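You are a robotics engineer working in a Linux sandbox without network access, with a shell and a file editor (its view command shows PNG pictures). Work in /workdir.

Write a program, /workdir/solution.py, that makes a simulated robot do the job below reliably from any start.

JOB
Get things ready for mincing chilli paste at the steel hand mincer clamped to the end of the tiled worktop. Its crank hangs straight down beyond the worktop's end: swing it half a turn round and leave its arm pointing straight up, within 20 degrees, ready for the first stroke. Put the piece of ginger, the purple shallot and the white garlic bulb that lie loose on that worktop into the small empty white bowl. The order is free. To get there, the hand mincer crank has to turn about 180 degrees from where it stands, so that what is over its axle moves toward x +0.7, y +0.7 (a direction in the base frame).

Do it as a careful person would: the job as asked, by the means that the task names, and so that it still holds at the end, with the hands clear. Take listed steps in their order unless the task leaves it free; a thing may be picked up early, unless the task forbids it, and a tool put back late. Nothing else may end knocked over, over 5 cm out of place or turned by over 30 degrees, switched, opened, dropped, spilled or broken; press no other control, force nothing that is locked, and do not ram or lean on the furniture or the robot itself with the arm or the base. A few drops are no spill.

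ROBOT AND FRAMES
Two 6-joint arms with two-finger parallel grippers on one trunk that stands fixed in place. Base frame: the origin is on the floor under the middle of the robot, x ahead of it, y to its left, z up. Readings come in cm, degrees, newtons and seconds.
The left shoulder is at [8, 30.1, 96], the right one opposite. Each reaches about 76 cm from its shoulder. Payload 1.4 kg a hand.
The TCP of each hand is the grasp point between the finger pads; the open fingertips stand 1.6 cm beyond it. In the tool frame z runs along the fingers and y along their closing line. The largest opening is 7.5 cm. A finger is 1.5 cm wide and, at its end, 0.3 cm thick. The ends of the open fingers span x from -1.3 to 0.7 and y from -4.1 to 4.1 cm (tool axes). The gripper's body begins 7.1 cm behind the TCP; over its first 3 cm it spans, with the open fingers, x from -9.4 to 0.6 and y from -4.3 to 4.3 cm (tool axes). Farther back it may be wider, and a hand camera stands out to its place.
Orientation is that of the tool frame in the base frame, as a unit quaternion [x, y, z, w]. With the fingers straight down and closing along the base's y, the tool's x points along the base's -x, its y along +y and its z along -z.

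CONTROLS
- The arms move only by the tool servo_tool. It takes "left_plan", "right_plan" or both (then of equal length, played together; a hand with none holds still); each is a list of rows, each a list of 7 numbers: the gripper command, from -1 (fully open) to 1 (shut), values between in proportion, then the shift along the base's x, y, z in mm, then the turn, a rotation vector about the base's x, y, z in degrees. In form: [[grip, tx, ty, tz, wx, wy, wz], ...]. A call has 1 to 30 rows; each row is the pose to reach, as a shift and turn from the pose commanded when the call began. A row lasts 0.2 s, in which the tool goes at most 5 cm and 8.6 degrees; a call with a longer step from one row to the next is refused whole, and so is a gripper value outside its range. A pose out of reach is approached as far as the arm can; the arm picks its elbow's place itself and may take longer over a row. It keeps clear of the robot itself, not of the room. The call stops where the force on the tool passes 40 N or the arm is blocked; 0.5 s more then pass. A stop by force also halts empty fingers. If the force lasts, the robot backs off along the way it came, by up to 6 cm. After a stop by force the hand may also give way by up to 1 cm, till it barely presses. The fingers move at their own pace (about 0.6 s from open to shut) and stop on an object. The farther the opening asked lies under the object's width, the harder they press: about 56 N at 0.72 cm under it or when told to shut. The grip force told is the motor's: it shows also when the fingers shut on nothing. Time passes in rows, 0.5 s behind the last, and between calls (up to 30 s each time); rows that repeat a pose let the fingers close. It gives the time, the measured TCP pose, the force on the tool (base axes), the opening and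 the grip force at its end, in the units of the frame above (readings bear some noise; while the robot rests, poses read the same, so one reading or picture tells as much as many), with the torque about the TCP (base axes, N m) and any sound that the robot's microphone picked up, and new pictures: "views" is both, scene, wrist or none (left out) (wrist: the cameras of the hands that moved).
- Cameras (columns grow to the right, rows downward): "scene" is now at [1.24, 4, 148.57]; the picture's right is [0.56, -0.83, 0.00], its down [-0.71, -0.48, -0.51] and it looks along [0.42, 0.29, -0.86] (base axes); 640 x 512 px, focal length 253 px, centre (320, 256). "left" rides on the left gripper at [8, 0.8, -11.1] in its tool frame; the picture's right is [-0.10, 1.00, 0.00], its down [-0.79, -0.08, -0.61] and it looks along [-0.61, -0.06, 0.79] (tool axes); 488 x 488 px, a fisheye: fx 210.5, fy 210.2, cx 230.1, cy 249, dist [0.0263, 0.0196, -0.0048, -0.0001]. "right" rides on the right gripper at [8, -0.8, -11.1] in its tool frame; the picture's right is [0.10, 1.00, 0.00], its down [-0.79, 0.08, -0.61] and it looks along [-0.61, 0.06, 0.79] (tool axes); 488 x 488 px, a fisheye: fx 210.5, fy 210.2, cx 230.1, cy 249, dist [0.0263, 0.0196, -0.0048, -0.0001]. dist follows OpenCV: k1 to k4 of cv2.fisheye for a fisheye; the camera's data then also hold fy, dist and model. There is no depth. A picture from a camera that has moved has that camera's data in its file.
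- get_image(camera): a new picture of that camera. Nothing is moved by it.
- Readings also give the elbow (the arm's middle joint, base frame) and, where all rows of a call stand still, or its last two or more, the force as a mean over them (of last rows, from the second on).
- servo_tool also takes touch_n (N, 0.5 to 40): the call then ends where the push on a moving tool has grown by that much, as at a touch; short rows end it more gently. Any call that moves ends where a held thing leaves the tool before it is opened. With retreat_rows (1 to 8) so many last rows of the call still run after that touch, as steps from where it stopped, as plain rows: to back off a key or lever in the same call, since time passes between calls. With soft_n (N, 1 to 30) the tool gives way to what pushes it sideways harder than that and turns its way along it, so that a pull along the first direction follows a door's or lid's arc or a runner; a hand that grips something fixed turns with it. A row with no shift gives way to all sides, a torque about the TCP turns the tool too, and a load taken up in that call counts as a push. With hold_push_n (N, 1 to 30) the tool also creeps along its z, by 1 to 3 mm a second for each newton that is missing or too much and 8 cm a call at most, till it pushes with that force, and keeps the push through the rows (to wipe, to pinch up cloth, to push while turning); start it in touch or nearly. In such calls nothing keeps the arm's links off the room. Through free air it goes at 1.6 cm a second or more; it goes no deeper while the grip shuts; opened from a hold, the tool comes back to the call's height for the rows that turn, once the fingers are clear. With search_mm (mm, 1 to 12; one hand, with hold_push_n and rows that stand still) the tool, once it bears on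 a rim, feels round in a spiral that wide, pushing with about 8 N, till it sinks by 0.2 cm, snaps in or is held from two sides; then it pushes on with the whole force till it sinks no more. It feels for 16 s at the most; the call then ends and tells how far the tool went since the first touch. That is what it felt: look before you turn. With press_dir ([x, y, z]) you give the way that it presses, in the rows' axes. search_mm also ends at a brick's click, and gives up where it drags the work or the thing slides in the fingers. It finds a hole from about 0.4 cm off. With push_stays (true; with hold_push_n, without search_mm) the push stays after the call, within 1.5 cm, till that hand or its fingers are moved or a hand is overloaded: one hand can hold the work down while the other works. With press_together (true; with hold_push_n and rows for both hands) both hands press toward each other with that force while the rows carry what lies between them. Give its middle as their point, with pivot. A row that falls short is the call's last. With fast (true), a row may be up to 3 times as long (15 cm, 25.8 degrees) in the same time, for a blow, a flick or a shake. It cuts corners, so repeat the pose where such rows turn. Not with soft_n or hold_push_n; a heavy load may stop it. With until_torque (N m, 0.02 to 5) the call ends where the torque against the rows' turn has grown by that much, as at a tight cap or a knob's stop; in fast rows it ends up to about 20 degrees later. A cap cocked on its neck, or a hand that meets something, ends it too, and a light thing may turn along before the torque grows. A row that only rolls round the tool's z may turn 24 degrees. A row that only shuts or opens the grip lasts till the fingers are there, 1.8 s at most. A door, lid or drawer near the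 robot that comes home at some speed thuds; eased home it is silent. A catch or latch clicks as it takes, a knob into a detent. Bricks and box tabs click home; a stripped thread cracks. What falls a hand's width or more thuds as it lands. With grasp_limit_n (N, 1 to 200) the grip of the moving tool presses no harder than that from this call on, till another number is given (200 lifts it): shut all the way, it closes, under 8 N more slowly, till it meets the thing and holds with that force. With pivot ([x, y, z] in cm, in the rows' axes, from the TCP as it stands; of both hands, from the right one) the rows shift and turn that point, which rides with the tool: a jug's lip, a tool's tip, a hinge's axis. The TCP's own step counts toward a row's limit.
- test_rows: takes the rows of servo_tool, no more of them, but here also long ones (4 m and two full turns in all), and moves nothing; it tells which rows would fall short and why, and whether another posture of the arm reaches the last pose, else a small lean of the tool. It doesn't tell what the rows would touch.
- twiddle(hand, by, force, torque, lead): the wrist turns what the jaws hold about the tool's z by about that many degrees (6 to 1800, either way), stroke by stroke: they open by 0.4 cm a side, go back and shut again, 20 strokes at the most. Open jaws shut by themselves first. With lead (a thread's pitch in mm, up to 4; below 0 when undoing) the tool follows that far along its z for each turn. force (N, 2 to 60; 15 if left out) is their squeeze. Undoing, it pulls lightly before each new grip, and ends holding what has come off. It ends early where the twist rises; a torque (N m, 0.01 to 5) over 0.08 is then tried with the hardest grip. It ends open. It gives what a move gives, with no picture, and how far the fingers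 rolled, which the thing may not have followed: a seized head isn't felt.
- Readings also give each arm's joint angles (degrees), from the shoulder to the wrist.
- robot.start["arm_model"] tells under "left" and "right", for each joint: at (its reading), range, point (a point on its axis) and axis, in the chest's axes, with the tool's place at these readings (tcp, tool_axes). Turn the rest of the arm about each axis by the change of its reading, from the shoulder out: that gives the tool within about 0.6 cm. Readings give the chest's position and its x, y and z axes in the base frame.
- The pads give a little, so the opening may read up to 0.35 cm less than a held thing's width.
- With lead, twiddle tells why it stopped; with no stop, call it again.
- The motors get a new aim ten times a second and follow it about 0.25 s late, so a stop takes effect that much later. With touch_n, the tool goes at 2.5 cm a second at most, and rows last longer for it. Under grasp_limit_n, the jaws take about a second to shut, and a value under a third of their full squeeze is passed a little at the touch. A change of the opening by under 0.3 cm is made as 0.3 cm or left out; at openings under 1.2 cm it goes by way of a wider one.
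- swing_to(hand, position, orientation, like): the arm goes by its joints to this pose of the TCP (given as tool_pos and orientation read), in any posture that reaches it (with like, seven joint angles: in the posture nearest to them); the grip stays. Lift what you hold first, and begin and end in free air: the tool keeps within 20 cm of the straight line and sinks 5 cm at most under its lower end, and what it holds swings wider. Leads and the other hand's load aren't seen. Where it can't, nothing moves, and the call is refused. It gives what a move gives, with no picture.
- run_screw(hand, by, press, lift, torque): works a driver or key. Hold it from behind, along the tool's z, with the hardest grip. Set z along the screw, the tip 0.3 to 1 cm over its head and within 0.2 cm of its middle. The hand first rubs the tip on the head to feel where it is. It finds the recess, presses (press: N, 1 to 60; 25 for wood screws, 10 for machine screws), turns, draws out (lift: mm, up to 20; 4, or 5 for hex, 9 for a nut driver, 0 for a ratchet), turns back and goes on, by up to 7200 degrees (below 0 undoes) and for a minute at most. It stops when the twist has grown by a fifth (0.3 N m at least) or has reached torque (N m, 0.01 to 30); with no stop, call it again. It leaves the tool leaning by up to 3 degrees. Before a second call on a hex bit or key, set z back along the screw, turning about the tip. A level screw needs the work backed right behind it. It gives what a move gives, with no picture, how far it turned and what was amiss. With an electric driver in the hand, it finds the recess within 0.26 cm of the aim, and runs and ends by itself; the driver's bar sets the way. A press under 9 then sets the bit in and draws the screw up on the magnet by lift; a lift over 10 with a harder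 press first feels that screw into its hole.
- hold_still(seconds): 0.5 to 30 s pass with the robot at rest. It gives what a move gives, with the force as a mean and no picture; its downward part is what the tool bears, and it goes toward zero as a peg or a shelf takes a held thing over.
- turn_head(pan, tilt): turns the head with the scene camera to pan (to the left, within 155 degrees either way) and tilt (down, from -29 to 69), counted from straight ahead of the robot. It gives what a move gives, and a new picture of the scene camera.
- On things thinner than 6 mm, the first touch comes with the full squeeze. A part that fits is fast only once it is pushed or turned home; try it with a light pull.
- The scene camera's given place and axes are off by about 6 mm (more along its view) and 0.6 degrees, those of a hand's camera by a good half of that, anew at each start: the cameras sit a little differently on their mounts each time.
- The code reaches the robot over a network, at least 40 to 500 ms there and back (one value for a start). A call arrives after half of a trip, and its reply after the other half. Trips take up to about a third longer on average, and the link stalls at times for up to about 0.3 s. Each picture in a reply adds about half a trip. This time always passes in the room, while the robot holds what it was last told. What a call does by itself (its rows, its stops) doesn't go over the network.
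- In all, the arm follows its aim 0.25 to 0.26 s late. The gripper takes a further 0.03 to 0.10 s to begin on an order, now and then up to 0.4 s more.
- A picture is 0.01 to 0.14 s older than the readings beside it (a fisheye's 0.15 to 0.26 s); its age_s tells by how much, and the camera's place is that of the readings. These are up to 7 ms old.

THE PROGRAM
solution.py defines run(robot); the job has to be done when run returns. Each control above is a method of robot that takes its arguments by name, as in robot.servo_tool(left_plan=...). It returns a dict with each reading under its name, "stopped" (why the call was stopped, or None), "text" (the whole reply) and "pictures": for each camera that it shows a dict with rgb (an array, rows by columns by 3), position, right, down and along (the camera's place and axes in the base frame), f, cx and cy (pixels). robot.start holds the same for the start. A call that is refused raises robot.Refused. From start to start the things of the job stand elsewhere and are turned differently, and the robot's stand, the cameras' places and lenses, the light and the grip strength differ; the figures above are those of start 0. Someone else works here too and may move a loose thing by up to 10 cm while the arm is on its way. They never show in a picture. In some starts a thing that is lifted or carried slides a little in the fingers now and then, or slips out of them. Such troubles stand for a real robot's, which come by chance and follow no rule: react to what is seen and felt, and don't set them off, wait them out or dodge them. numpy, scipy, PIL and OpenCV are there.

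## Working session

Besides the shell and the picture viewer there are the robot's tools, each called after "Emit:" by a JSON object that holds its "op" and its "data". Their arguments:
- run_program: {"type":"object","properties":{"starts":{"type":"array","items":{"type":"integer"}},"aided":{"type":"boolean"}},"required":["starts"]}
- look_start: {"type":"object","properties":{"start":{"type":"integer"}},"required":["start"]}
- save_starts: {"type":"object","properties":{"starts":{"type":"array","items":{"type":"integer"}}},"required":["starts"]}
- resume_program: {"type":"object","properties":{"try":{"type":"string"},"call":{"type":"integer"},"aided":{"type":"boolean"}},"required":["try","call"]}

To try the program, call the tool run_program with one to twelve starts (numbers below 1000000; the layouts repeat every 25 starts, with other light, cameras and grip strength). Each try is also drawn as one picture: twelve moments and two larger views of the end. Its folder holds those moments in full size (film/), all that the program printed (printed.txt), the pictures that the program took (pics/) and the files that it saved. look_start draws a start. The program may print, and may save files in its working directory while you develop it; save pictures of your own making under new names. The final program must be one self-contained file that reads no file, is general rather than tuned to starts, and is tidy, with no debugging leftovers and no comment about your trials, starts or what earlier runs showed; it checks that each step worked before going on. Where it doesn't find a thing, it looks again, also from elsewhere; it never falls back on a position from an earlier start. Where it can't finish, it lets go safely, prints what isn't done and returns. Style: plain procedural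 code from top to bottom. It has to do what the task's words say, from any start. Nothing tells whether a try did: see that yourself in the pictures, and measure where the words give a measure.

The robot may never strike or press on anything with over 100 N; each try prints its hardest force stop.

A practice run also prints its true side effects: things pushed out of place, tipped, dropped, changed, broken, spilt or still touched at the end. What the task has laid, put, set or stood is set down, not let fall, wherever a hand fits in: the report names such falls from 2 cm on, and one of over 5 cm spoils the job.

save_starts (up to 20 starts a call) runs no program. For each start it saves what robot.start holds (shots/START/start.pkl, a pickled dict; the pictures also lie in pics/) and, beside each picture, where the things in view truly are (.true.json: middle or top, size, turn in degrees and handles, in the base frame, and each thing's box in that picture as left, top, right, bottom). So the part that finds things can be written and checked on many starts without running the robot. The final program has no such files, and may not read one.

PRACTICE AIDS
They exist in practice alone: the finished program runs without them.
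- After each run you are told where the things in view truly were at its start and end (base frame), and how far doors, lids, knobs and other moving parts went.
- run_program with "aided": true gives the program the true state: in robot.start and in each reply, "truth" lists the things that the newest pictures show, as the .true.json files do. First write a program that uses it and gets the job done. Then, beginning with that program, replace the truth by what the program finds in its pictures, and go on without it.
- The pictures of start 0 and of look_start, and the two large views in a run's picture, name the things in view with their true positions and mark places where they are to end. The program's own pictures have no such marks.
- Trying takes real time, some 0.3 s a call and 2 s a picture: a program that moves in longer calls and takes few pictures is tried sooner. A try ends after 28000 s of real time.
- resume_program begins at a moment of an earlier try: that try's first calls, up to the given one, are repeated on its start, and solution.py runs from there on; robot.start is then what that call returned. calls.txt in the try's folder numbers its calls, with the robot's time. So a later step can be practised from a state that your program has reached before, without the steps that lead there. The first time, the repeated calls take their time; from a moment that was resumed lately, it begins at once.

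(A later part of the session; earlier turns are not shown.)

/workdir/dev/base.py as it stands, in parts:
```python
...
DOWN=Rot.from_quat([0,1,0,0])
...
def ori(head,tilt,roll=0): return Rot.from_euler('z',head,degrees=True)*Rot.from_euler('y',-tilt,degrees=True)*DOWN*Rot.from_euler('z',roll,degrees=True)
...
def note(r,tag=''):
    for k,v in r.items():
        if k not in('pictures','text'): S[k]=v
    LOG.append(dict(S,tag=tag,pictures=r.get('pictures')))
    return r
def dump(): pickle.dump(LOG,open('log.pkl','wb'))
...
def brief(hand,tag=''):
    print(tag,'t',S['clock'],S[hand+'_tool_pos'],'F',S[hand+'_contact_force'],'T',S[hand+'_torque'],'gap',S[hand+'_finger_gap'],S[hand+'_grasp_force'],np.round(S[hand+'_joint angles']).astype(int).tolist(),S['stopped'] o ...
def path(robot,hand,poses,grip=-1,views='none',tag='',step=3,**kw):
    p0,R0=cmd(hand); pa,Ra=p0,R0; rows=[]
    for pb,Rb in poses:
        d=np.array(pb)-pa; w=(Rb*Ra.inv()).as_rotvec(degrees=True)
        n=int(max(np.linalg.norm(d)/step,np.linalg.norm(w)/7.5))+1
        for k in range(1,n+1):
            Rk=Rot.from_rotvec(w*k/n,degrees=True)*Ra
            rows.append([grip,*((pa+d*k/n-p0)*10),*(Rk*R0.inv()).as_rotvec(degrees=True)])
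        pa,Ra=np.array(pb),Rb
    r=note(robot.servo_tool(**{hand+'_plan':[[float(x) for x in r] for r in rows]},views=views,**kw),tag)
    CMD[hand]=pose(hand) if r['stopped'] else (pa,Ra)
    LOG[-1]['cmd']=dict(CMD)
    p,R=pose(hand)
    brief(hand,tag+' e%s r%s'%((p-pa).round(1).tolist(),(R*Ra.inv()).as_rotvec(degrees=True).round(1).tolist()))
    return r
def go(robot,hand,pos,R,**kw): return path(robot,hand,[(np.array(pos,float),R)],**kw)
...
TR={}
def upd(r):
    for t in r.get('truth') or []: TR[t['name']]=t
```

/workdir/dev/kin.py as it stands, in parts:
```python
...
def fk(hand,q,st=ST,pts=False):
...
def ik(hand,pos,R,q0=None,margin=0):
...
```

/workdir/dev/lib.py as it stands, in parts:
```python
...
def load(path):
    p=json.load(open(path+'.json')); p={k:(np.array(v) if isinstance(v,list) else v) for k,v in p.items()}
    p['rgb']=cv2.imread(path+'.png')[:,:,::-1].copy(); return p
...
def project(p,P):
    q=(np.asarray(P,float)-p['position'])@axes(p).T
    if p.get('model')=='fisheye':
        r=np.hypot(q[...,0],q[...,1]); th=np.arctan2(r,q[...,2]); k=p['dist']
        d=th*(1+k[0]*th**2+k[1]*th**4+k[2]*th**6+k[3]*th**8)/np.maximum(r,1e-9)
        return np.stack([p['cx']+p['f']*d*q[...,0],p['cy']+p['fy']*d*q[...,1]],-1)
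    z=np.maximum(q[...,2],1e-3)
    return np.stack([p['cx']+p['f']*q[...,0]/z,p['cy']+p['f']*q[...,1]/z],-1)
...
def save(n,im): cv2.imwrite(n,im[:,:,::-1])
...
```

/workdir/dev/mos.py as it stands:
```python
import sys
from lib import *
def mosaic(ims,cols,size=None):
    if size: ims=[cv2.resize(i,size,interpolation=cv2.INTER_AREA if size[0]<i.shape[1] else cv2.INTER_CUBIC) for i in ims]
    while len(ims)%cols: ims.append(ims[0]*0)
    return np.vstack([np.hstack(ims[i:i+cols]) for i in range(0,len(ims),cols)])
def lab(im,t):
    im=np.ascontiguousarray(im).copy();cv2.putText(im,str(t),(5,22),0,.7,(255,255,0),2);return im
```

Emit:
{"op": "run_program", "data": {"starts": [0,12], "aided": true}}

```text
start 0: the program ran to its end; ended at 63 s after 16 calls; force stops 0; side effects: none; picture: runs/007_start0/film.png
truly, at the start (base frame, cm): hand mincer crank middle [58.4, 53.3, 79.6], turned to 0.0 degrees (shut 0.0, open 360.0); ginger middle [40.6, 16.4, 75.2], turned -30.0 degrees; sauce bowl middle [57.4, 4.9, 76.7], turned -162.0 degrees; shallot middle [41.3, 3.8, 75.4], turned 162.0 degrees; garlic middle [46.1, -2.3, 75.8], turned -40.0 degrees; chilli middle [53.2, 28.5, 74.5], turned 165.0 degrees; chilli middle [53.6, 33.8, 74.4], turned 6.0 degrees; chilli middle [58.5, 38.0, 74.5], turned -109.0 degrees
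truly, at the end (base frame, cm): hand mincer crank middle [58.8, 53.7, 79.6], turned to -3.3 degrees (shut 0.0, open 360.0); ginger middle [40.6, 16.4, 75.2], turned -30.0 degrees; sauce bowl middle [57.4, 4.9, 76.7], turned -162.0 degrees; shallot middle [41.3, 3.8, 75.4], turned 162.0 degrees; garlic middle [46.1, -2.3, 75.8], turned -40.0 degrees; chilli middle [53.6, 33.8, 74.4], turned 6.0 degrees; chilli middle [58.5, 38.0, 74.5], turned -109.0 degrees; chilli middle [53.2, 28.5, 74.5], turned 165.0 degrees; chilli middle [63.1, 27.2, 75.2], turned -150.0 degrees; chilli middle [65.6, 26.3, 75.3], turned 40.0 degrees; plastic dish middle [65.8, 24.7, 75.0], turned -135.0 degrees; chilli middle [66.4, 23.7, 75.3], turned -131.0 degrees; chilli middle [68.9, 22.5, 75.2], turned 62.0 degrees
truly, parts that move: hand mincer crank turns from 0 (shut) to 360 (open) degrees: 0 at the start, -3.3 to 87.6 on the way, -3.3 at the end
 -0.2, -0.1] r[-0.2, 0.4, -0.6] t 5.6 [41.08, 38.96, 95.3] F [-6.1, -1.1, -2.0] T [-0.01, 0.05, -0.05] gap 7.5 0.1 [-10, 5, 0, 107, 43, 106, 30] 
pre10 e[-0.1, -0.0, 0.1] r[0.0, 0.5, -0.4] t 8.9 [50.26, 48.04, 82.94] F [-1.3, -0.8, 4.3] T [0.01, 0.18, -0.02] gap 7.5 0.0 [-19, 40, 0, 140, -68, 114, 99] 
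pre4 e[-0.0, -0.1, 0.6] r[0.2, -0.7, -0.1] t 10.1 [54.34, 51.97, 79.37] F [-3.4, -1.7, 4.1] T [0.0, -0.07, 0.02] gap 7.5 0.2 [-22, 53, 0, 125, -67, 111, 98] 
at e[0.1, -0.0, 0.7] r[0.3, -0.7, 0.0] t 11.6 [57.75, 55.33, 77.79] F [-2.3, -2.3, 3.5] T [0.03, -0.08, 0.04] gap 7.5 0.0 [-25, 60, 0, 112, -61, 109, 97] 
grip e[-0.2, -0.2, -0.4] r[-0.1, 1.6, -0.4] t 16.8 [57.51, 55.13, 76.62] F [-1.0, -0.7, 0.8] T [0.01, 0.14, -0.07] gap 2.39 11.2 [-25, 61, 0, 111, -59, 109, 96] 
off [ 0.51  0.43 -0.78]
turn30 e[0.3, -0.1, -0.2] r[0.7, 0.5, -1.2] t 18.7 [53.89, 51.15, 77.86] F [4.6, 2.9, -5.6] T [-0.01, 0.29, -0.15] gap 2.39 11.1 [-22, 56, 0, 126, -70, 111, 97] 
   est 28.8 now 26.3 [[53.5, 51.3, 78.6]]
turn60 e[0.1, -0.3, -1.0] r[-0.2, 1.4, -1.4] t 20.6 [50.86, 48.12, 81.11] F [4.9, 2.5, -4.8] T [-0.01, 0.2, -0.04] gap 2.39 10.8 [-19, 45, 0, 138, -69, 113, 99] 
   est 56.0 now 52.4 [[50.8, 48.6, 81.7]]
turn90 e[-0.5, -0.8, -2.4] r[-1.9, 4.1, -1.8] t 22.5 [49.26, 46.6, 85.25] F [4.5, 0.5, -8.2] T [-0.12, -0.1, 0.07] gap 2.39 11.3 [-18, 29, 0, 143, -56, 114, 100] 
   est 78.7 now 75.2 [[49.5, 47.2, 85.6]]
turn120 e[-1.8, -2.1, -5.2] r[-4.1, 8.9, -2.8] t 24.4 [48.97, 46.27, 87.91] F [-2.4, -4.6, -7.5] T [-0.17, -0.17, 0.2] gap 2.43 14.0 [-18, 19, 0, 141, -37, 112, 100] 
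   est 91.4 now 87.6 [[49.2, 47.0, 88.0]]
turn150 e[-4.2, -4.6, -9.8] r[-8.8, 18.8, -5.6] t 26.2 [49.38, 46.61, 87.32] F [-16.6, -11.4, -3.3] T [-0.19, -0.26, 0.24] gap 2.62 12.9 [-20, 18, 0, 131, -17, 108, 98] 
   est 88.5 now 83.0 [[49.3, 47.0, 87.1]]
turn180 e[-7.3, -7.6, -15.5] r[-17.2, 29.7, -8.1] t 28.7 [50.22, 47.56, 83.12] F [-1.1, -1.7, -1.3] T [-0.06, 0.1, 0.24] gap 2.85 11.7 [-23, 27, 0, 118, 1, 102, 96] stopped in row 6 (left hand): the arm was blocked (hand on something outside); the commanded pose is now the measured one
   est 66.8 now 62.6 [[50.1, 47.8, 83.4]]
open e[0.4, 0.2, 0.3] r[1.1, -1.2, 0.2] t 31.0 [50.6, 47.81, 83.39] F [-1.9, -1.1, 0.3] T [-0.09, -0.03, 0.01] gap 7.5 0.0 [-22, 27, 0, 118, -1, 103, 96] 
   now -3.3
back e[0.6, 0.4, 0.6] r[1.7, -1.0, 0.5] t 32.7 [45.53, 42.6, 86.42] F [-0.3, 1.2, 5.1] T [0.04, 0.15, -0.11] gap 7.5 0.2 [-10, 28, 0, 156, -72, 124, 102] 
   now -3.3

start 12: the program ran to its end; ended at 64 s after 16 calls; force stops 0; side effects: none; picture: runs/007_start12/film.png
truly, at the start (base frame, cm): hand mincer crank middle [69.0, 49.8, 79.6], turned to 0.0 degrees (shut 0.0, open 360.0); ginger middle [56.3, 13.6, 75.2], turned 91.0 degrees; sauce bowl middle [66.5, 1.1, 76.7], turned -123.0 degrees; shallot middle [47.3, 7.2, 75.4], turned 137.0 degrees; garlic middle [56.9, -6.6, 75.8], turned -155.0 degrees; chilli middle [63.8, 24.9, 74.5], turned 165.0 degrees; chilli middle [64.2, 30.3, 74.4], turned 6.0 degrees
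truly, at the end (base frame, cm): hand mincer crank middle [69.2, 50.0, 79.6], turned to -1.8 degrees (shut 0.0, open 360.0); ginger middle [56.3, 13.6, 75.2], turned 91.0 degrees; sauce bowl middle [66.5, 1.1, 76.7], turned -123.0 degrees; shallot middle [47.3, 7.2, 75.4], turned 137.0 degrees; garlic middle [56.9, -6.6, 75.8], turned -155.0 degrees; chilli middle [64.2, 30.3, 74.4], turned 6.0 degrees; chilli middle [69.1, 34.5, 74.5], turned -109.0 degrees; chilli middle [63.8, 24.9, 74.5], turned 165.0 degrees; chilli middle [76.2, 22.8, 75.3], turned 40.0 degrees; plastic dish middle [76.4, 21.2, 75.0], turned -135.0 degrees; chilli middle [77.0, 20.2, 75.3], turned -131.0 degrees; chilli middle [79.5, 19.0, 75.2], turned 62.0 degrees
truly, parts that move: hand mincer crank turns from 0 (shut) to 360 (open) degrees: 0 at the start, -1.8 to 96.4 on the way, -1.8 at the end
] 
far e[-0.0, -0.3, 0.2] r[-0.1, 0.0, -0.5] t 5.6 [52.0, 35.33, 95.63] F [-9.5, -0.7, -2.8] T [-0.04, -0.02, -0.04] gap 7.5 0.1 [-3, 29, 0, 75, 53, 109, 38] 
pre10 e[-0.2, 0.1, 0.1] r[-0.1, 0.4, -0.4] t 8.9 [60.74, 44.63, 82.94] F [-4.0, 0.2, 2.4] T [0.0, 0.1, -0.04] gap 7.5 0.1 [-10, 48, 0, 115, -49, 123, 104] 
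pre4 e[0.1, -0.1, 0.7] r[0.0, -1.0, 0.2] t 10.3 [65.05, 48.47, 79.5] F [-6.4, -2.0, 4.3] T [0.02, -0.16, 0.06] gap 7.5 0.0 [-13, 61, 0, 99, -48, 120, 102] 
at e[0.1, -0.1, 0.8] r[0.1, -0.9, 0.1] t 11.8 [68.4, 51.73, 77.88] F [-8.2, -3.1, 5.2] T [0.0, -0.19, 0.01] gap 7.5 0.0 [-16, 70, 0, 83, -41, 117, 101] 
grip e[0.7, 0.2, 2.2] r[-0.3, -4.7, 0.7] t 16.8 [68.97, 52.06, 79.21] F [-1.2, -1.0, 0.9] T [-0.21, -0.38, 0.11] gap 2.18 9.8 [-16, 70, 0, 82, -43, 117, 103] 
off [1.37 0.86 1.81]
turn30 e[0.4, -0.0, -0.1] r[-2.4, -2.6, 0.6] t 18.8 [65.44, 48.13, 80.58] F [8.3, 2.0, -4.1] T [-0.4, -0.13, 0.41] gap 2.23 12.6 [-13, 60, 0, 98, -45, 119, 105] 
   est 28.7 now 28.0 [[63.9, 47.6, 78.7]]
turn60 e[0.3, -0.2, -0.7] r[-3.0, -1.8, 0.1] t 20.8 [62.51, 45.11, 83.98] F [3.7, 1.1, -3.1] T [-0.36, -0.34, 0.16] gap 2.32 12.7 [-10, 49, 0, 111, -44, 121, 107] 
   est 56.7 now 54.0 [[61.3, 44.9, 82.0]]
turn90 e[-0.1, -0.5, -2.1] r[-3.1, 1.0, -0.6] t 22.8 [61.08, 43.82, 88.06] F [5.7, 0.8, -7.6] T [-0.34, -0.46, 0.39] gap 2.51 11.1 [-9, 38, 0, 115, -35, 122, 107] 
   est 79.3 now 76.3 [[60.0, 43.7, 85.8]]
turn120 e[-1.3, -1.7, -5.1] r[-4.2, 6.2, -1.3] t 24.7 [60.97, 43.63, 90.6] F [0.4, -4.7, -7.6] T [-0.42, -0.53, 0.59] gap 2.72 13.9 [-9, 32, 0, 111, -20, 121, 107] 
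   est 91.9 now 90.0 [[59.8, 43.4, 88.4]]
turn150 e[-3.6, -4.3, -8.6] r[-6.7, 16.7, -4.0] t 26.7 [61.49, 43.83, 91.16] F [-16.8, -12.1, -1.6] T [-0.3, -0.14, 0.97] gap 3.22 13.4 [-10, 32, 0, 99, 0, 117, 104] 
   est 94.9 now 96.4 [[59.9, 43.5, 89.7]]
turn180 e[-6.6, -8.0, -17.0] r[-15.6, 30.4, -7.9] t 29.3 [62.37, 44.04, 84.19] F [-2.3, -1.7, -1.2] T [-0.21, -0.22, 0.31] gap 3.65 9.4 [-13, 46, 0, 82, 19, 109, 104] stopped in row 6 (left hand): the arm was blocked (hand on something outside); the commanded pose is now the measured one
   est 59.8 now 68.9 [[60.3, 43.9, 84.5]]
open e[0.3, 0.1, 0.2] r[0.9, -0.5, -0.8] t 31.4 [62.63, 44.18, 84.35] F [3.0, 0.9, 0.0] T [-0.12, 0.03, 0.01] gap 7.5 0.0 [-13, 46, 0, 82, 18, 109, 103] 
   now -1.8
back e[0.5, 0.6, 0.6] r[1.8, -0.9, 0.4] t 33.2 [57.6, 39.33, 87.56] F [4.1, 1.5, -0.9] T [-0.03, 0.18, -0.11] gap 7.5 0.0 [-2, 36, 0, 126, -48, 131, 106] 
   now -1.8
```

```bash
cd /workdir/dev; cat >> kin.py <<'E'
IDX=[0,1,3,4,5,6]
def jac(hand,q):
    p,R=fk(hand,q);J=[]
    for i in IDX:
        q2=np.array(q,float);q2[i]+=.01;p2,R2=fk(hand,q2)
        J.append(np.r_[(p2-p)/100,(R2*R.inv()).as_rotvec()]/np.radians(.01))
    return np.array(J).T
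E
python3 -c "
from kin import *
np.set_printoptions(suppress=True,linewidth=200,precision=2)
X=[];Y=[]
for s in ['007_start0','007_start12']:
  L=pickle.load(open('../runs/%s/log.pkl'%s,'rb'))
  for e in L:
    if 'cmd' not in e or 'left' not in e['cmd'] or e['stopped']: continue
    q=np.array(e['left_joint angles']);qc,err=ik('left',*e['cmd']['left'],q)
    tau=-jac('left',q).T@np.r_[e['left_contact_force'],e['left_torque']]
    print(e['tag'].ljust(8),(qc-q)[IDX],tau, fk('left',q)[0]-e['left_tool_pos'])
    X.append(np.radians(qc-q)[IDX]);Y.append(tau)
X=np.array(X);Y=np.array(Y)
for i in range(6): print(np.polyfit(X[:,i],Y[:,i],1))
"

```

```text
far      [-0.08  0.6  -0.78 -0.08  0.36  0.48] [ 0.11 -0.78 -2.36 -1.63 -0.    0.21] [-0.01 -0.01  0.01]
pre10    [ 0.16  0.73 -0.3  -0.52  0.46  0.56] [-0.14  1.61  0.57  0.69 -0.04 -0.02] [ 0.02 -0.02  0.06]
pre4     [-0.03  0.79 -0.6   0.51  0.04 -0.01] [-0.05  1.53  0.06  0.7  -0.06 -0.17] [-0.01  0.02 -0.01]
at       [-0.13  0.92 -0.54  0.49 -0.08 -0.08] [-0.57  1.48  0.27  0.65  0.11 -0.14] [ 0.02 -0.03  0.06]
grip     [-0.13  0.22 -0.24 -1.31  0.12  0.62] [-0.18  0.09 -0.25 -0.05  0.06  0.11] [-0.02 -0.03 -0.06]
turn30   [ 0.11 -0.66  0.6   0.16  0.83  1.28] [ 0.26 -2.11 -0.1  -1.11  0.07  0.38] [-0.07  0.   -0.08]
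turn60   [ 0.13 -1.34  0.6  -0.4   1.15  0.92] [ 0.19 -1.6   0.31 -0.79  0.06  0.25] [-0.04  0.04 -0.03]
turn90   [-0.07 -1.52 -0.23 -2.59  1.76  0.22] [-0.46 -3.09 -1.   -1.3   0.36  0.09] [-0.05 -0.02 -0.01]
turn120  [-0.97 -1.73 -2.61 -5.5   2.15 -0.28] [-1.38 -3.48 -3.77 -1.93  0.58  0.08] [-0.04  0.    0.01]
turn150  [ -1.89  -1.2   -5.17 -14.22   4.03   0.68] [-1.95 -2.99 -7.63 -3.56  0.76  0.29] [-0.06 -0.03 -0.08]
open     [-0.15 -0.04 -0.41  1.9  -0.7   0.05] [-0.14 -0.14 -0.69 -0.39  0.13  0.01] [-0.06 -0.02 -0.07]
back     [-0.09 -0.95  1.12  2.   -1.09  1.41] [ 0.4   1.84  1.18  0.99 -0.23 -0.06] [-0.02 -0.03  0.02]
far      [-0.29  0.27  0.18 -0.38  0.23  0.16] [ 0.15 -1.25 -3.1  -2.39  0.05  0.28] [-0.01  0.02  0.02]
pre10    [ 0.27  0.73 -0.67 -0.41  0.72  0.24] [ 0.65  0.69 -0.47  0.08 -0.35  0.02] [-0.02 -0.05 -0.03]
pre4     [-0.13  0.78 -0.43  0.49 -0.14 -0.29] [ 0.06  1.63 -0.22  0.58 -0.32 -0.21] [-0.   -0.    0.02]
at       [-0.15  0.96 -0.65  0.44 -0.14 -0.34] [-0.14  1.93 -0.17  0.65 -0.24 -0.23] [-0.03  0.03  0.01]
grip     [-0.05  0.66  0.25  2.64 -0.14 -1.94] [-0.25  0.65  0.29  0.42  0.04 -0.45] [-0.02  0.01 -0.04]
turn30   [-0.04 -1.01  0.86  0.59  0.61 -3.27] [ 0.1  -1.11  0.96 -0.18  0.19 -0.42] [ 0.04 -0.04  0.06]
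turn60   [ 0.03 -1.47  0.6   0.12  1.34 -3.52] [ 0.22 -1.01  0.28 -0.08  0.2  -0.44] [-0.02 -0.04 -0.08]
turn90   [-0.   -2.05 -0.05 -0.94  1.81 -2.85] [ 0.04 -3.28 -0.85 -0.68  0.3  -0.44] [-0.02 -0.03 -0.07]
turn120  [-1.07 -2.12 -2.27 -4.16  1.64 -3.22] [-2.05 -3.69 -2.7  -1.16  0.73 -0.51] [-0.02 -0.02  0.01]
turn150  [ -2.64   0.02  -4.7  -13.97   2.91  -2.17] [-3.42 -1.7  -5.64 -3.08  0.5  -0.22] [ 0.01 -0.01  0.01]
open     [-0.02 -0.01 -0.13  1.24 -0.28  1.16] [ 0.1   0.31  0.89  0.56  0.07 -0.16] [ 0.01 -0.03  0.01]
back     [ 0.46 -0.77  1.09  2.01 -0.66  2.13] [ 0.28 -0.28  0.75 -0.03  0.22  0.12] [ 0.02 -0.04 -0.03]
[73.07  0.02]
[82.52 -0.12]
[70.83 -0.23]
[13.3  -0.23]
[10.56  0.  ]
[ 7.61 -0.02]
```

```bash
cd /workdir/dev; python3 -c "
import pickle,numpy as np
np.set_printoptions(suppress=True,linewidth=200,precision=2)
for s in [0,3,7]:
  st=pickle.load(open('../shots/%d/start.pkl'%s,'rb'))
  for h in ['left','right']:
    m=st['arm_model'][h];P=np.array(m['point']);a=np.array(m['axis']);T=np.array(m['tool_axes']);q=m['at']
    W=P[5]+a[5]*((P[6]-P[5])@a[5])
    f=P[4]-P[3];l=W-P[4]
    e=(P[1]-P[0])[:2];e/=np.linalg.norm(e)
    ang=lambda v:np.degrees(np.arctan2(v[:2]@e,v[2]))
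    print(h,np.array([np.linalg.norm((P[1]-P[0])[:2]),np.linalg.norm(P[3]-P[1]),np.linalg.norm(f),np.linalg.norm(l)]),T@(W-m['tcp']),T@(P[6]-m['tcp']),np.array([ang(P[3]-P[1])-q[1],ang(f)-q[1]-q[3],ang(l)%360-q[1]-q[3]-q[4]]))
"
cat > e4.py <<'E'
def reach_tilt(hand,P,roll):
    b=np.array([6,30 if hand=='left' else -30]);head=np.degrees(np.arctan2(*(P[:2]-b)[::-1]))
    for t in range(0,70,2):
        R=ori(head,t,roll);W=P+R.apply([-4.45,0,-16.6]);w=W-7.43*R.apply([0,0,1])
        if np.hypot(np.linalg.norm(w[:2]-b)-2,w[2]-96)<50: break
    return R
def run(robot):
    note(robot.start); upd(robot.start)
    go(robot,'right',[26,-35,99],DOWN)
    go(robot,'left',[26,0,99],ori(-45,0))
    note(robot.turn_head(pan=35,tilt=50),'sceneL');upd(S)
    go(robot,'left',[28,37,99],ori(15,0))
    note(robot.turn_head(pan=10,tilt=54),'scene');upd(S)
    for hand in ['left','right']:
        sg=1 if hand=='left' else -1
        for n,roll in [('ginger',60*sg),('shallot',0),('garlic',0)]:
            P=np.array(TR[n]['centre']);R=reach_tilt(hand,P,roll);z=R.apply([0,0,1])
            go(robot,hand,P-11*z,R,views='wrist',tag=n+'11')
            go(robot,hand,P-5*z,R,views='wrist',tag=n+'5')
            go(robot,hand,P-11*z,R)
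        for roll in [100*sg,0,-100*sg]:
            P=np.array(TR['sauce bowl']['centre']);R=reach_tilt(hand,P+[0,0,2],roll);z=R.apply([0,0,1])
            go(robot,hand,P+[0,0,6]-7*z,R,views='wrist',tag='bowl%d'%roll,grip=0)
            if roll: go(robot,hand,P+[0,0,5]-1*z,R,views='wrist',tag='bowlnear%d'%roll,grip=0)
            if roll: go(robot,hand,P+[0,0,6]-7*z,R,grip=0)
        go(robot,hand,[28,37*sg,99],ori(15*sg,0))
    dump()
E
cat base.py e4.py | sed 's/^    print(tag/    0 and print(tag/' > ../solution.py
```

```text
left [ 2.   26.4  25.23  7.41] [ -4.39   0.   -16.62] [ -4.39  -0.   -13.1 ] [ -0.01 -13.75   0.04]
right [ 2.   26.4  25.22  7.39] [ -4.4   -0.   -16.63] [ -4.4  -0.  -13.1] [  0.01 -13.75  -0.01]
left [ 2.   26.4  25.22  7.4 ] [ -4.39  -0.   -16.62] [ -4.39   0.   -13.09] [  0.   -13.77  -0.  ]
right [ 2.   26.4  25.22  7.4 ] [ -4.39  -0.   -16.63] [ -4.39  -0.   -13.09] [ -0.01 -13.76   0.02]
left [ 2.   26.4  25.22  7.4 ] [ -4.4   -0.01 -16.64] [ -4.4  -0.  -13.1] [  0.01 -13.77  -0.03]
right [ 2.   26.4  25.22  7.4 ] [ -4.39   0.   -16.63] [ -4.4   -0.   -13.11] [ -0.01 -13.76  -0.01]
```

Emit:
{"op": "run_program", "data": {"starts": [0,12,7,19], "aided": true}}

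```text
start 0: the program ran to its end; ended at 78 s after 39 calls; force stops 2, the hardest at 40 N; side effects: none; picture: runs/008_start0/film.png
truly, at the start (base frame, cm): hand mincer crank middle [58.4, 53.3, 79.6], turned to 0.0 degrees (shut 0.0, open 360.0); ginger middle [40.6, 16.4, 75.2], turned -30.0 degrees; sauce bowl middle [57.4, 4.9, 76.7], turned -162.0 degrees; shallot middle [41.3, 3.8, 75.4], turned 162.0 degrees; garlic middle [46.1, -2.3, 75.8], turned -40.0 degrees; chilli middle [53.2, 28.5, 74.5], turned 165.0 degrees; chilli middle [53.6, 33.8, 74.4], turned 6.0 degrees; chilli middle [58.5, 38.0, 74.5], turned -109.0 degrees
truly, at the end (base frame, cm): hand mincer crank middle [58.4, 53.3, 79.6], turned to 0.0 degrees (shut 0.0, open 360.0); ginger middle [40.6, 16.4, 75.2], turned -30.0 degrees; sauce bowl middle [57.4, 4.9, 76.7], turned -162.0 degrees; shallot middle [41.3, 3.8, 75.4], turned 162.0 degrees; garlic middle [46.1, -2.3, 75.8], turned -40.0 degrees; chilli middle [53.6, 33.8, 74.4], turned 6.0 degrees; chilli middle [53.2, 28.5, 74.5], turned 165.0 degrees; chilli middle [58.5, 38.0, 74.5], turned -109.0 degrees; chilli middle [63.1, 27.2, 75.2], turned -150.0 degrees
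truly, parts that move: hand mincer crank turns from 0 (shut) to 360 (open) degrees: 0 at the start, 0 to 0 on the way, 0 at the end

start 12: the program ran to its end; ended at 83 s after 39 calls; force stops 2, the hardest at 40 N; side effects: none; picture: runs/008_start12/film.png
truly, at the start (base frame, cm): hand mincer crank middle [69.0, 49.8, 79.6], turned to 0.0 degrees (shut 0.0, open 360.0); ginger middle [56.3, 13.6, 75.2], turned 91.0 degrees; sauce bowl middle [66.5, 1.1, 76.7], turned -123.0 degrees; shallot middle [47.3, 7.2, 75.4], turned 137.0 degrees; garlic middle [56.9, -6.6, 75.8], turned -155.0 degrees; chilli middle [63.8, 24.9, 74.5], turned 165.0 degrees; chilli middle [64.2, 30.3, 74.4], turned 6.0 degrees
truly, at the end (base frame, cm): hand mincer crank middle [69.0, 49.8, 79.6], turned to 0.0 degrees (shut 0.0, open 360.0); ginger middle [56.3, 13.6, 75.2], turned 91.0 degrees; sauce bowl middle [66.4, 1.1, 76.7], turned -126.0 degrees; shallot middle [47.4, 7.2, 75.4], turned 137.0 degrees; garlic middle [56.9, -6.6, 75.8], turned -155.0 degrees; chilli middle [64.2, 30.3, 74.4], turned 6.0 degrees; chilli middle [63.8, 24.9, 74.5], turned 165.0 degrees
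truly, parts that move: hand mincer crank turns from 0 (shut) to 360 (open) degrees: 0 at the start, 0 to 0 on the way, 0 at the end

start 7: the program ran to its end; ended at 94 s after 39 calls; force stops 0; side effects: none; picture: runs/008_start7/film.png
truly, at the start (base frame, cm): hand mincer crank middle [61.9, 49.8, 79.6], turned to 0.0 degrees (shut 0.0, open 360.0); ginger middle [51.8, 17.5, 75.2], turned 103.0 degrees; sauce bowl middle [57.7, -9.6, 76.7], turned 39.0 degrees; shallot middle [47.2, -2.4, 75.4], turned 54.0 degrees; garlic middle [49.8, 5.7, 75.8], turned 87.0 degrees; chilli middle [56.8, 24.9, 74.5], turned 165.0 degrees; chilli middle [57.1, 30.3, 74.4], turned 6.0 degrees; chilli middle [62.0, 34.5, 74.5], turned -109.0 degrees
truly, at the end (base frame, cm): hand mincer crank middle [61.9, 49.8, 79.6], turned to 0.0 degrees (shut 0.0, open 360.0); ginger middle [51.8, 17.5, 75.2], turned 103.0 degrees; sauce bowl middle [57.7, -9.6, 76.7], turned 39.0 degrees; shallot middle [47.2, -2.4, 75.4], turned 54.0 degrees; garlic middle [49.8, 5.7, 75.8], turned 87.0 degrees; chilli middle [57.1, 30.3, 74.4], turned 6.0 degrees; chilli middle [56.8, 24.9, 74.5], turned 165.0 degrees; chilli middle [62.0, 34.5, 74.5], turned -109.0 degrees
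truly, parts that move: hand mincer crank turns from 0 (shut) to 360 (open) degrees: 0 at the start, 0 to 0 on the way, 0 at the end

start 19: the program ran to its end; ended at 89 s after 39 calls; force stops 0; side effects: none; picture: runs/008_start19/film.png
truly, at the start (base frame, cm): hand mincer crank middle [61.9, 56.9, 79.6], turned to 0.0 degrees (shut 0.0, open 360.0); ginger middle [52.9, 22.3, 75.2], turned 126.0 degrees; sauce bowl middle [59.6, 5.3, 76.7], turned -135.0 degrees; shallot middle [48.9, 16.8, 75.4], turned 130.0 degrees; garlic middle [42.9, 8.6, 75.8], turned -133.0 degrees; chilli middle [56.8, 32.0, 74.5], turned 165.0 degrees; chilli middle [57.1, 37.3, 74.4], turned 6.0 degrees; chilli middle [62.0, 41.5, 74.5], turned -109.0 degrees; chilli middle [66.7, 30.7, 75.2], turned -150.0 degrees
truly, at the end (base frame, cm): hand mincer crank middle [61.9, 56.9, 79.6], turned to 0.0 degrees (shut 0.0, open 360.0); ginger middle [52.9, 22.3, 75.2], turned 126.0 degrees; sauce bowl middle [59.6, 5.3, 76.7], turned -135.0 degrees; shallot middle [48.9, 16.8, 75.4], turned 130.0 degrees; garlic middle [42.9, 8.6, 75.8], turned -133.0 degrees; chilli middle [56.8, 32.0, 74.5], turned 165.0 degrees; chilli middle [57.1, 37.3, 74.4], turned 6.0 degrees; chilli middle [62.0, 41.5, 74.5], turned -109.0 degrees
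truly, parts that move: hand mincer crank turns from 0 (shut) to 360 (open) degrees: 0 at the start, 0 to 0 on the way, 0 at the end
```

```bash
cd /workdir/dev; python3 -c "
from mos import *
for s in [0,12,7,19]:
  L=pickle.load(open('../runs/008_start%d/log.pkl'%s,'rb'))
  for i,e in enumerate(L):
    if e['stopped']: print(s,i,e['tag'],e['stopped'],np.round(e['left_joint angles']),np.round(e['right_joint angles']))
L=pickle.load(open('../runs/008_start12/log.pkl','rb'))
ims=[]
for e in L[1:]:
  for c,p in (e['pictures'] or {}).items():
    if c=='scene': continue
    im=p['rgb'].copy()
    for t in e['truth']:
      if t['name'] in('ginger','garlic','shallot'): cv2.circle(im,tuple(int(x) for x in project(p,t['centre'])),3,(255,0,255),-1)
      if t['name']=='sauce bowl':
        a=np.linspace(0,6.28,40);uv=project(p,np.c_[t['centre'][0]+5.9*np.cos(a),t['centre'][1]+5.9*np.sin(a),a*0+79.5])
        for x in uv: cv2.circle(im,tuple(int(x) for x in x),1,(255,0,255),-1)
    ims.append(lab(im[::-1,::-1],c[0]+e['tag']))
print(len(ims))
save('m.png',mosaic(ims[:11]+ims[15:20],4,(380,380)))
"
```

```text
0 32 bowl-100 stopped in row 5 (right hand): the force on the tool passed its limit at 40 N (the readings are from after the stop); the commanded pose is now the measured one [-17.   1.   0. 102.  77.  90.  -2.] [ 38.  70.   0.  27.  68.  94. -23.]
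0 33 bowlnear-100 stopped in row 2 (right hand): the force on the tool passed its limit at 40 N (the readings are from after the stop); the commanded pose is now the measured one [-17.   1.   0. 102.  77.  90.  -2.] [ 38.  72.   0.  29.  70.  94. -26.]
12 12 garlic11 stopped in row 1 (left hand): the force on the tool passed its limit at 40 N (the readings are from after the stop); the commanded pose is now the measured one [29. 70.  0. 28. 67. 91. -0.] [-11.  -5.   0. 108.  78.  90. -11.]
12 13 garlic5 stopped in row 2 (left hand): the force on the tool passed its limit at 40 N (the readings are from after the stop); the commanded pose is now the measured one [29. 69.  0. 30. 69. 90. -0.] [-11.  -5.   0. 108.  78.  90. -11.]
22
```

View /workdir/dev/m.png

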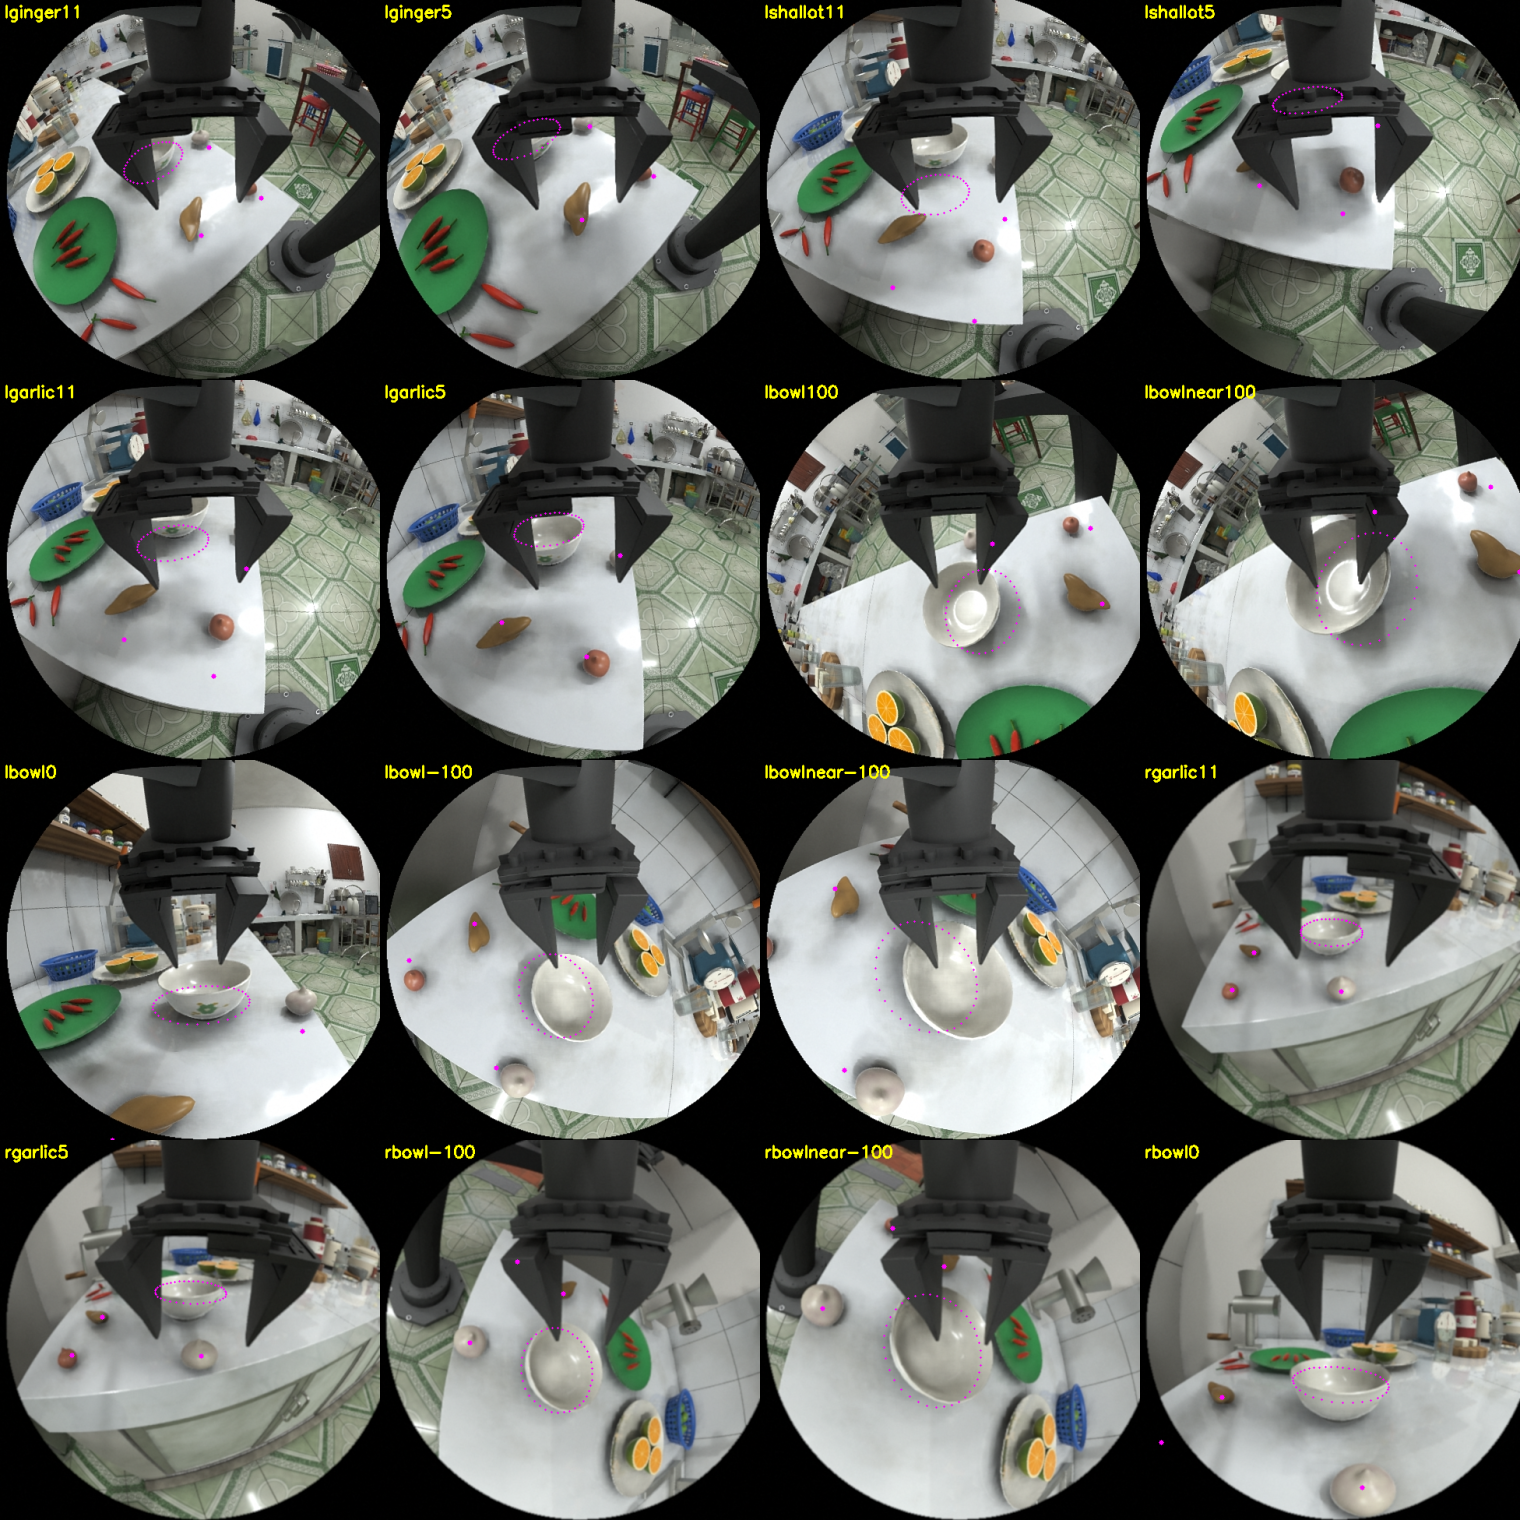

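```bash
cd /workdir/dev; python3 - <<'E'
s=open('base.py').read()
s=s.replace("    r=note(robot.servo_tool(","    if views!='none': rows+=[rows[-1]]*min(4,30-len(rows))\n    r=note(robot.servo_tool(")
open('base.py','w').write(s)
s=open('e4.py').read()
s=s.replace("<50: break","<48.8: break").replace("P-11*z","P-7*z+[0,0,3]").replace("reach_tilt(hand,P,roll)","reach_tilt(hand,P+[0,0,3],roll)")
open('e4.py','w').write(s)
E
cat base.py e4.py | sed 's/^    print(tag/    0 and print(tag/' > ../solution.py
```

```text
(no output)
```

Emit:
{"op": "run_program", "data": {"starts": [0,12,7,19], "aided": true}}

```text
start 0: the program crashed; ended at 0 s after 0 calls; force stops 0; side effects: none; picture: runs/009_start0/film.png
truly, at the start (base frame, cm): hand mincer crank middle [58.4, 53.3, 79.6], turned to 0.0 degrees (shut 0.0, open 360.0); ginger middle [40.6, 16.4, 75.2], turned -30.0 degrees; sauce bowl middle [57.4, 4.9, 76.7], turned -162.0 degrees; shallot middle [41.3, 3.8, 75.4], turned 162.0 degrees; garlic middle [46.1, -2.3, 75.8], turned -40.0 degrees; chilli middle [53.2, 28.5, 74.5], turned 165.0 degrees; chilli middle [53.6, 33.8, 74.4], turned 6.0 degrees; chilli middle [58.5, 38.0, 74.5], turned -109.0 degrees
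truly, at the end (base frame, cm): hand mincer crank middle [58.4, 53.3, 79.6], turned to 0.0 degrees (shut 0.0, open 360.0); ginger middle [40.6, 16.4, 75.2], turned -30.0 degrees; sauce bowl middle [57.4, 4.9, 76.7], turned -162.0 degrees; shallot middle [41.3, 3.8, 75.4], turned 162.0 degrees; garlic middle [46.1, -2.3, 75.8], turned -40.0 degrees; chilli middle [53.2, 28.5, 74.5], turned 165.0 degrees; chilli middle [53.6, 33.8, 74.4], turned 6.0 degrees; chilli middle [58.5, 38.0, 74.5], turned -109.0 degrees
truly, parts that move: hand mincer crank turns from 0 (shut) to 360 (open) degrees: 0 at the start, 0 to 0 on the way, 0 at the end
Traceback (most recent call last):
  File "solution.py", line 41
    def reach_tilt(hand,P+[0,0,3],roll):
                         ^
SyntaxError: invalid syntax

start 12: the program crashed; ended at 0 s after 0 calls; force stops 0; side effects: none; picture: runs/009_start12/film.png
truly, at the start (base frame, cm): hand mincer crank middle [69.0, 49.8, 79.6], turned to 0.0 degrees (shut 0.0, open 360.0); ginger middle [56.3, 13.6, 75.2], turned 91.0 degrees; sauce bowl middle [66.5, 1.1, 76.7], turned -123.0 degrees; shallot middle [47.3, 7.2, 75.4], turned 137.0 degrees; garlic middle [56.9, -6.6, 75.8], turned -155.0 degrees; chilli middle [63.8, 24.9, 74.5], turned 165.0 degrees; chilli middle [64.2, 30.3, 74.4], turned 6.0 degrees
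truly, at the end (base frame, cm): hand mincer crank middle [69.0, 49.8, 79.6], turned to 0.0 degrees (shut 0.0, open 360.0); ginger middle [56.3, 13.6, 75.2], turned 91.0 degrees; sauce bowl middle [66.5, 1.1, 76.7], turned -123.0 degrees; shallot middle [47.3, 7.2, 75.4], turned 137.0 degrees; garlic middle [56.9, -6.6, 75.8], turned -155.0 degrees; chilli middle [63.8, 24.9, 74.5], turned 165.0 degrees; chilli middle [64.2, 30.3, 74.4], turned 6.0 degrees
truly, parts that move: hand mincer crank turns from 0 (shut) to 360 (open) degrees: 0 at the start, 0 to 0 on the way, 0 at the end
Traceback (most recent call last):
  File "solution.py", line 41
    def reach_tilt(hand,P+[0,0,3],roll):
                         ^
SyntaxError: invalid syntax

start 7: the program crashed; ended at 0 s after 0 calls; force stops 0; side effects: none; picture: runs/009_start7/film.png
truly, at the start (base frame, cm): hand mincer crank middle [61.9, 49.8, 79.6], turned to 0.0 degrees (shut 0.0, open 360.0); ginger middle [51.8, 17.5, 75.2], turned 103.0 degrees; sauce bowl middle [57.7, -9.6, 76.7], turned 39.0 degrees; shallot middle [47.2, -2.4, 75.4], turned 54.0 degrees; garlic middle [49.8, 5.7, 75.8], turned 87.0 degrees; chilli middle [56.8, 24.9, 74.5], turned 165.0 degrees; chilli middle [57.1, 30.3, 74.4], turned 6.0 degrees; chilli middle [62.0, 34.5, 74.5], turned -109.0 degrees
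truly, at the end (base frame, cm): hand mincer crank middle [61.9, 49.8, 79.6], turned to 0.0 degrees (shut 0.0, open 360.0); ginger middle [51.8, 17.5, 75.2], turned 103.0 degrees; sauce bowl middle [57.7, -9.6, 76.7], turned 39.0 degrees; shallot middle [47.2, -2.4, 75.4], turned 54.0 degrees; garlic middle [49.8, 5.7, 75.8], turned 87.0 degrees; chilli middle [56.8, 24.9, 74.5], turned 165.0 degrees; chilli middle [57.1, 30.3, 74.4], turned 6.0 degrees; chilli middle [62.0, 34.5, 74.5], turned -109.0 degrees
truly, parts that move: hand mincer crank turns from 0 (shut) to 360 (open) degrees: 0 at the start, 0 to 0 on the way, 0 at the end
Traceback (most recent call last):
  File "solution.py", line 41
    def reach_tilt(hand,P+[0,0,3],roll):
                         ^
SyntaxError: invalid syntax

start 19: the program crashed; ended at 0 s after 0 calls; force stops 0; side effects: none; picture: runs/009_start19/film.png
truly, at the start (base frame, cm): hand mincer crank middle [61.9, 56.9, 79.6], turned to 0.0 degrees (shut 0.0, open 360.0); ginger middle [52.9, 22.3, 75.2], turned 126.0 degrees; sauce bowl middle [59.6, 5.3, 76.7], turned -135.0 degrees; shallot middle [48.9, 16.8, 75.4], turned 130.0 degrees; garlic middle [42.9, 8.6, 75.8], turned -133.0 degrees; chilli middle [56.8, 32.0, 74.5], turned 165.0 degrees; chilli middle [57.1, 37.3, 74.4], turned 6.0 degrees; chilli middle [62.0, 41.5, 74.5], turned -109.0 degrees; chilli middle [66.7, 30.7, 75.2], turned -150.0 degrees
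truly, at the end (base frame, cm): hand mincer crank middle [61.9, 56.9, 79.6], turned to 0.0 degrees (shut 0.0, open 360.0); ginger middle [52.9, 22.3, 75.2], turned 126.0 degrees; sauce bowl middle [59.6, 5.3, 76.7], turned -135.0 degrees; shallot middle [48.9, 16.8, 75.4], turned 130.0 degrees; garlic middle [42.9, 8.6, 75.8], turned -133.0 degrees; chilli middle [56.8, 32.0, 74.5], turned 165.0 degrees; chilli middle [57.1, 37.3, 74.4], turned 6.0 degrees; chilli middle [62.0, 41.5, 74.5], turned -109.0 degrees; chilli middle [66.7, 30.7, 75.2], turned -150.0 degrees
truly, parts that move: hand mincer crank turns from 0 (shut) to 360 (open) degrees: 0 at the start, 0 to 0 on the way, 0 at the end
Traceback (most recent call last):
  File "solution.py", line 41
    def reach_tilt(hand,P+[0,0,3],roll):
                         ^
SyntaxError: invalid syntax
```

```bash
cd /workdir/dev; sed -i 's/def reach_tilt(hand,P+\[0,0,3\],roll)/def reach_tilt(hand,P,roll)/' e4.py; cat base.py e4.py | sed 's/^    print(tag/    0 and print(tag/' > ../solution.py; python3 -m py_compile ../solution.py && echo ok
```

```text
ok
```

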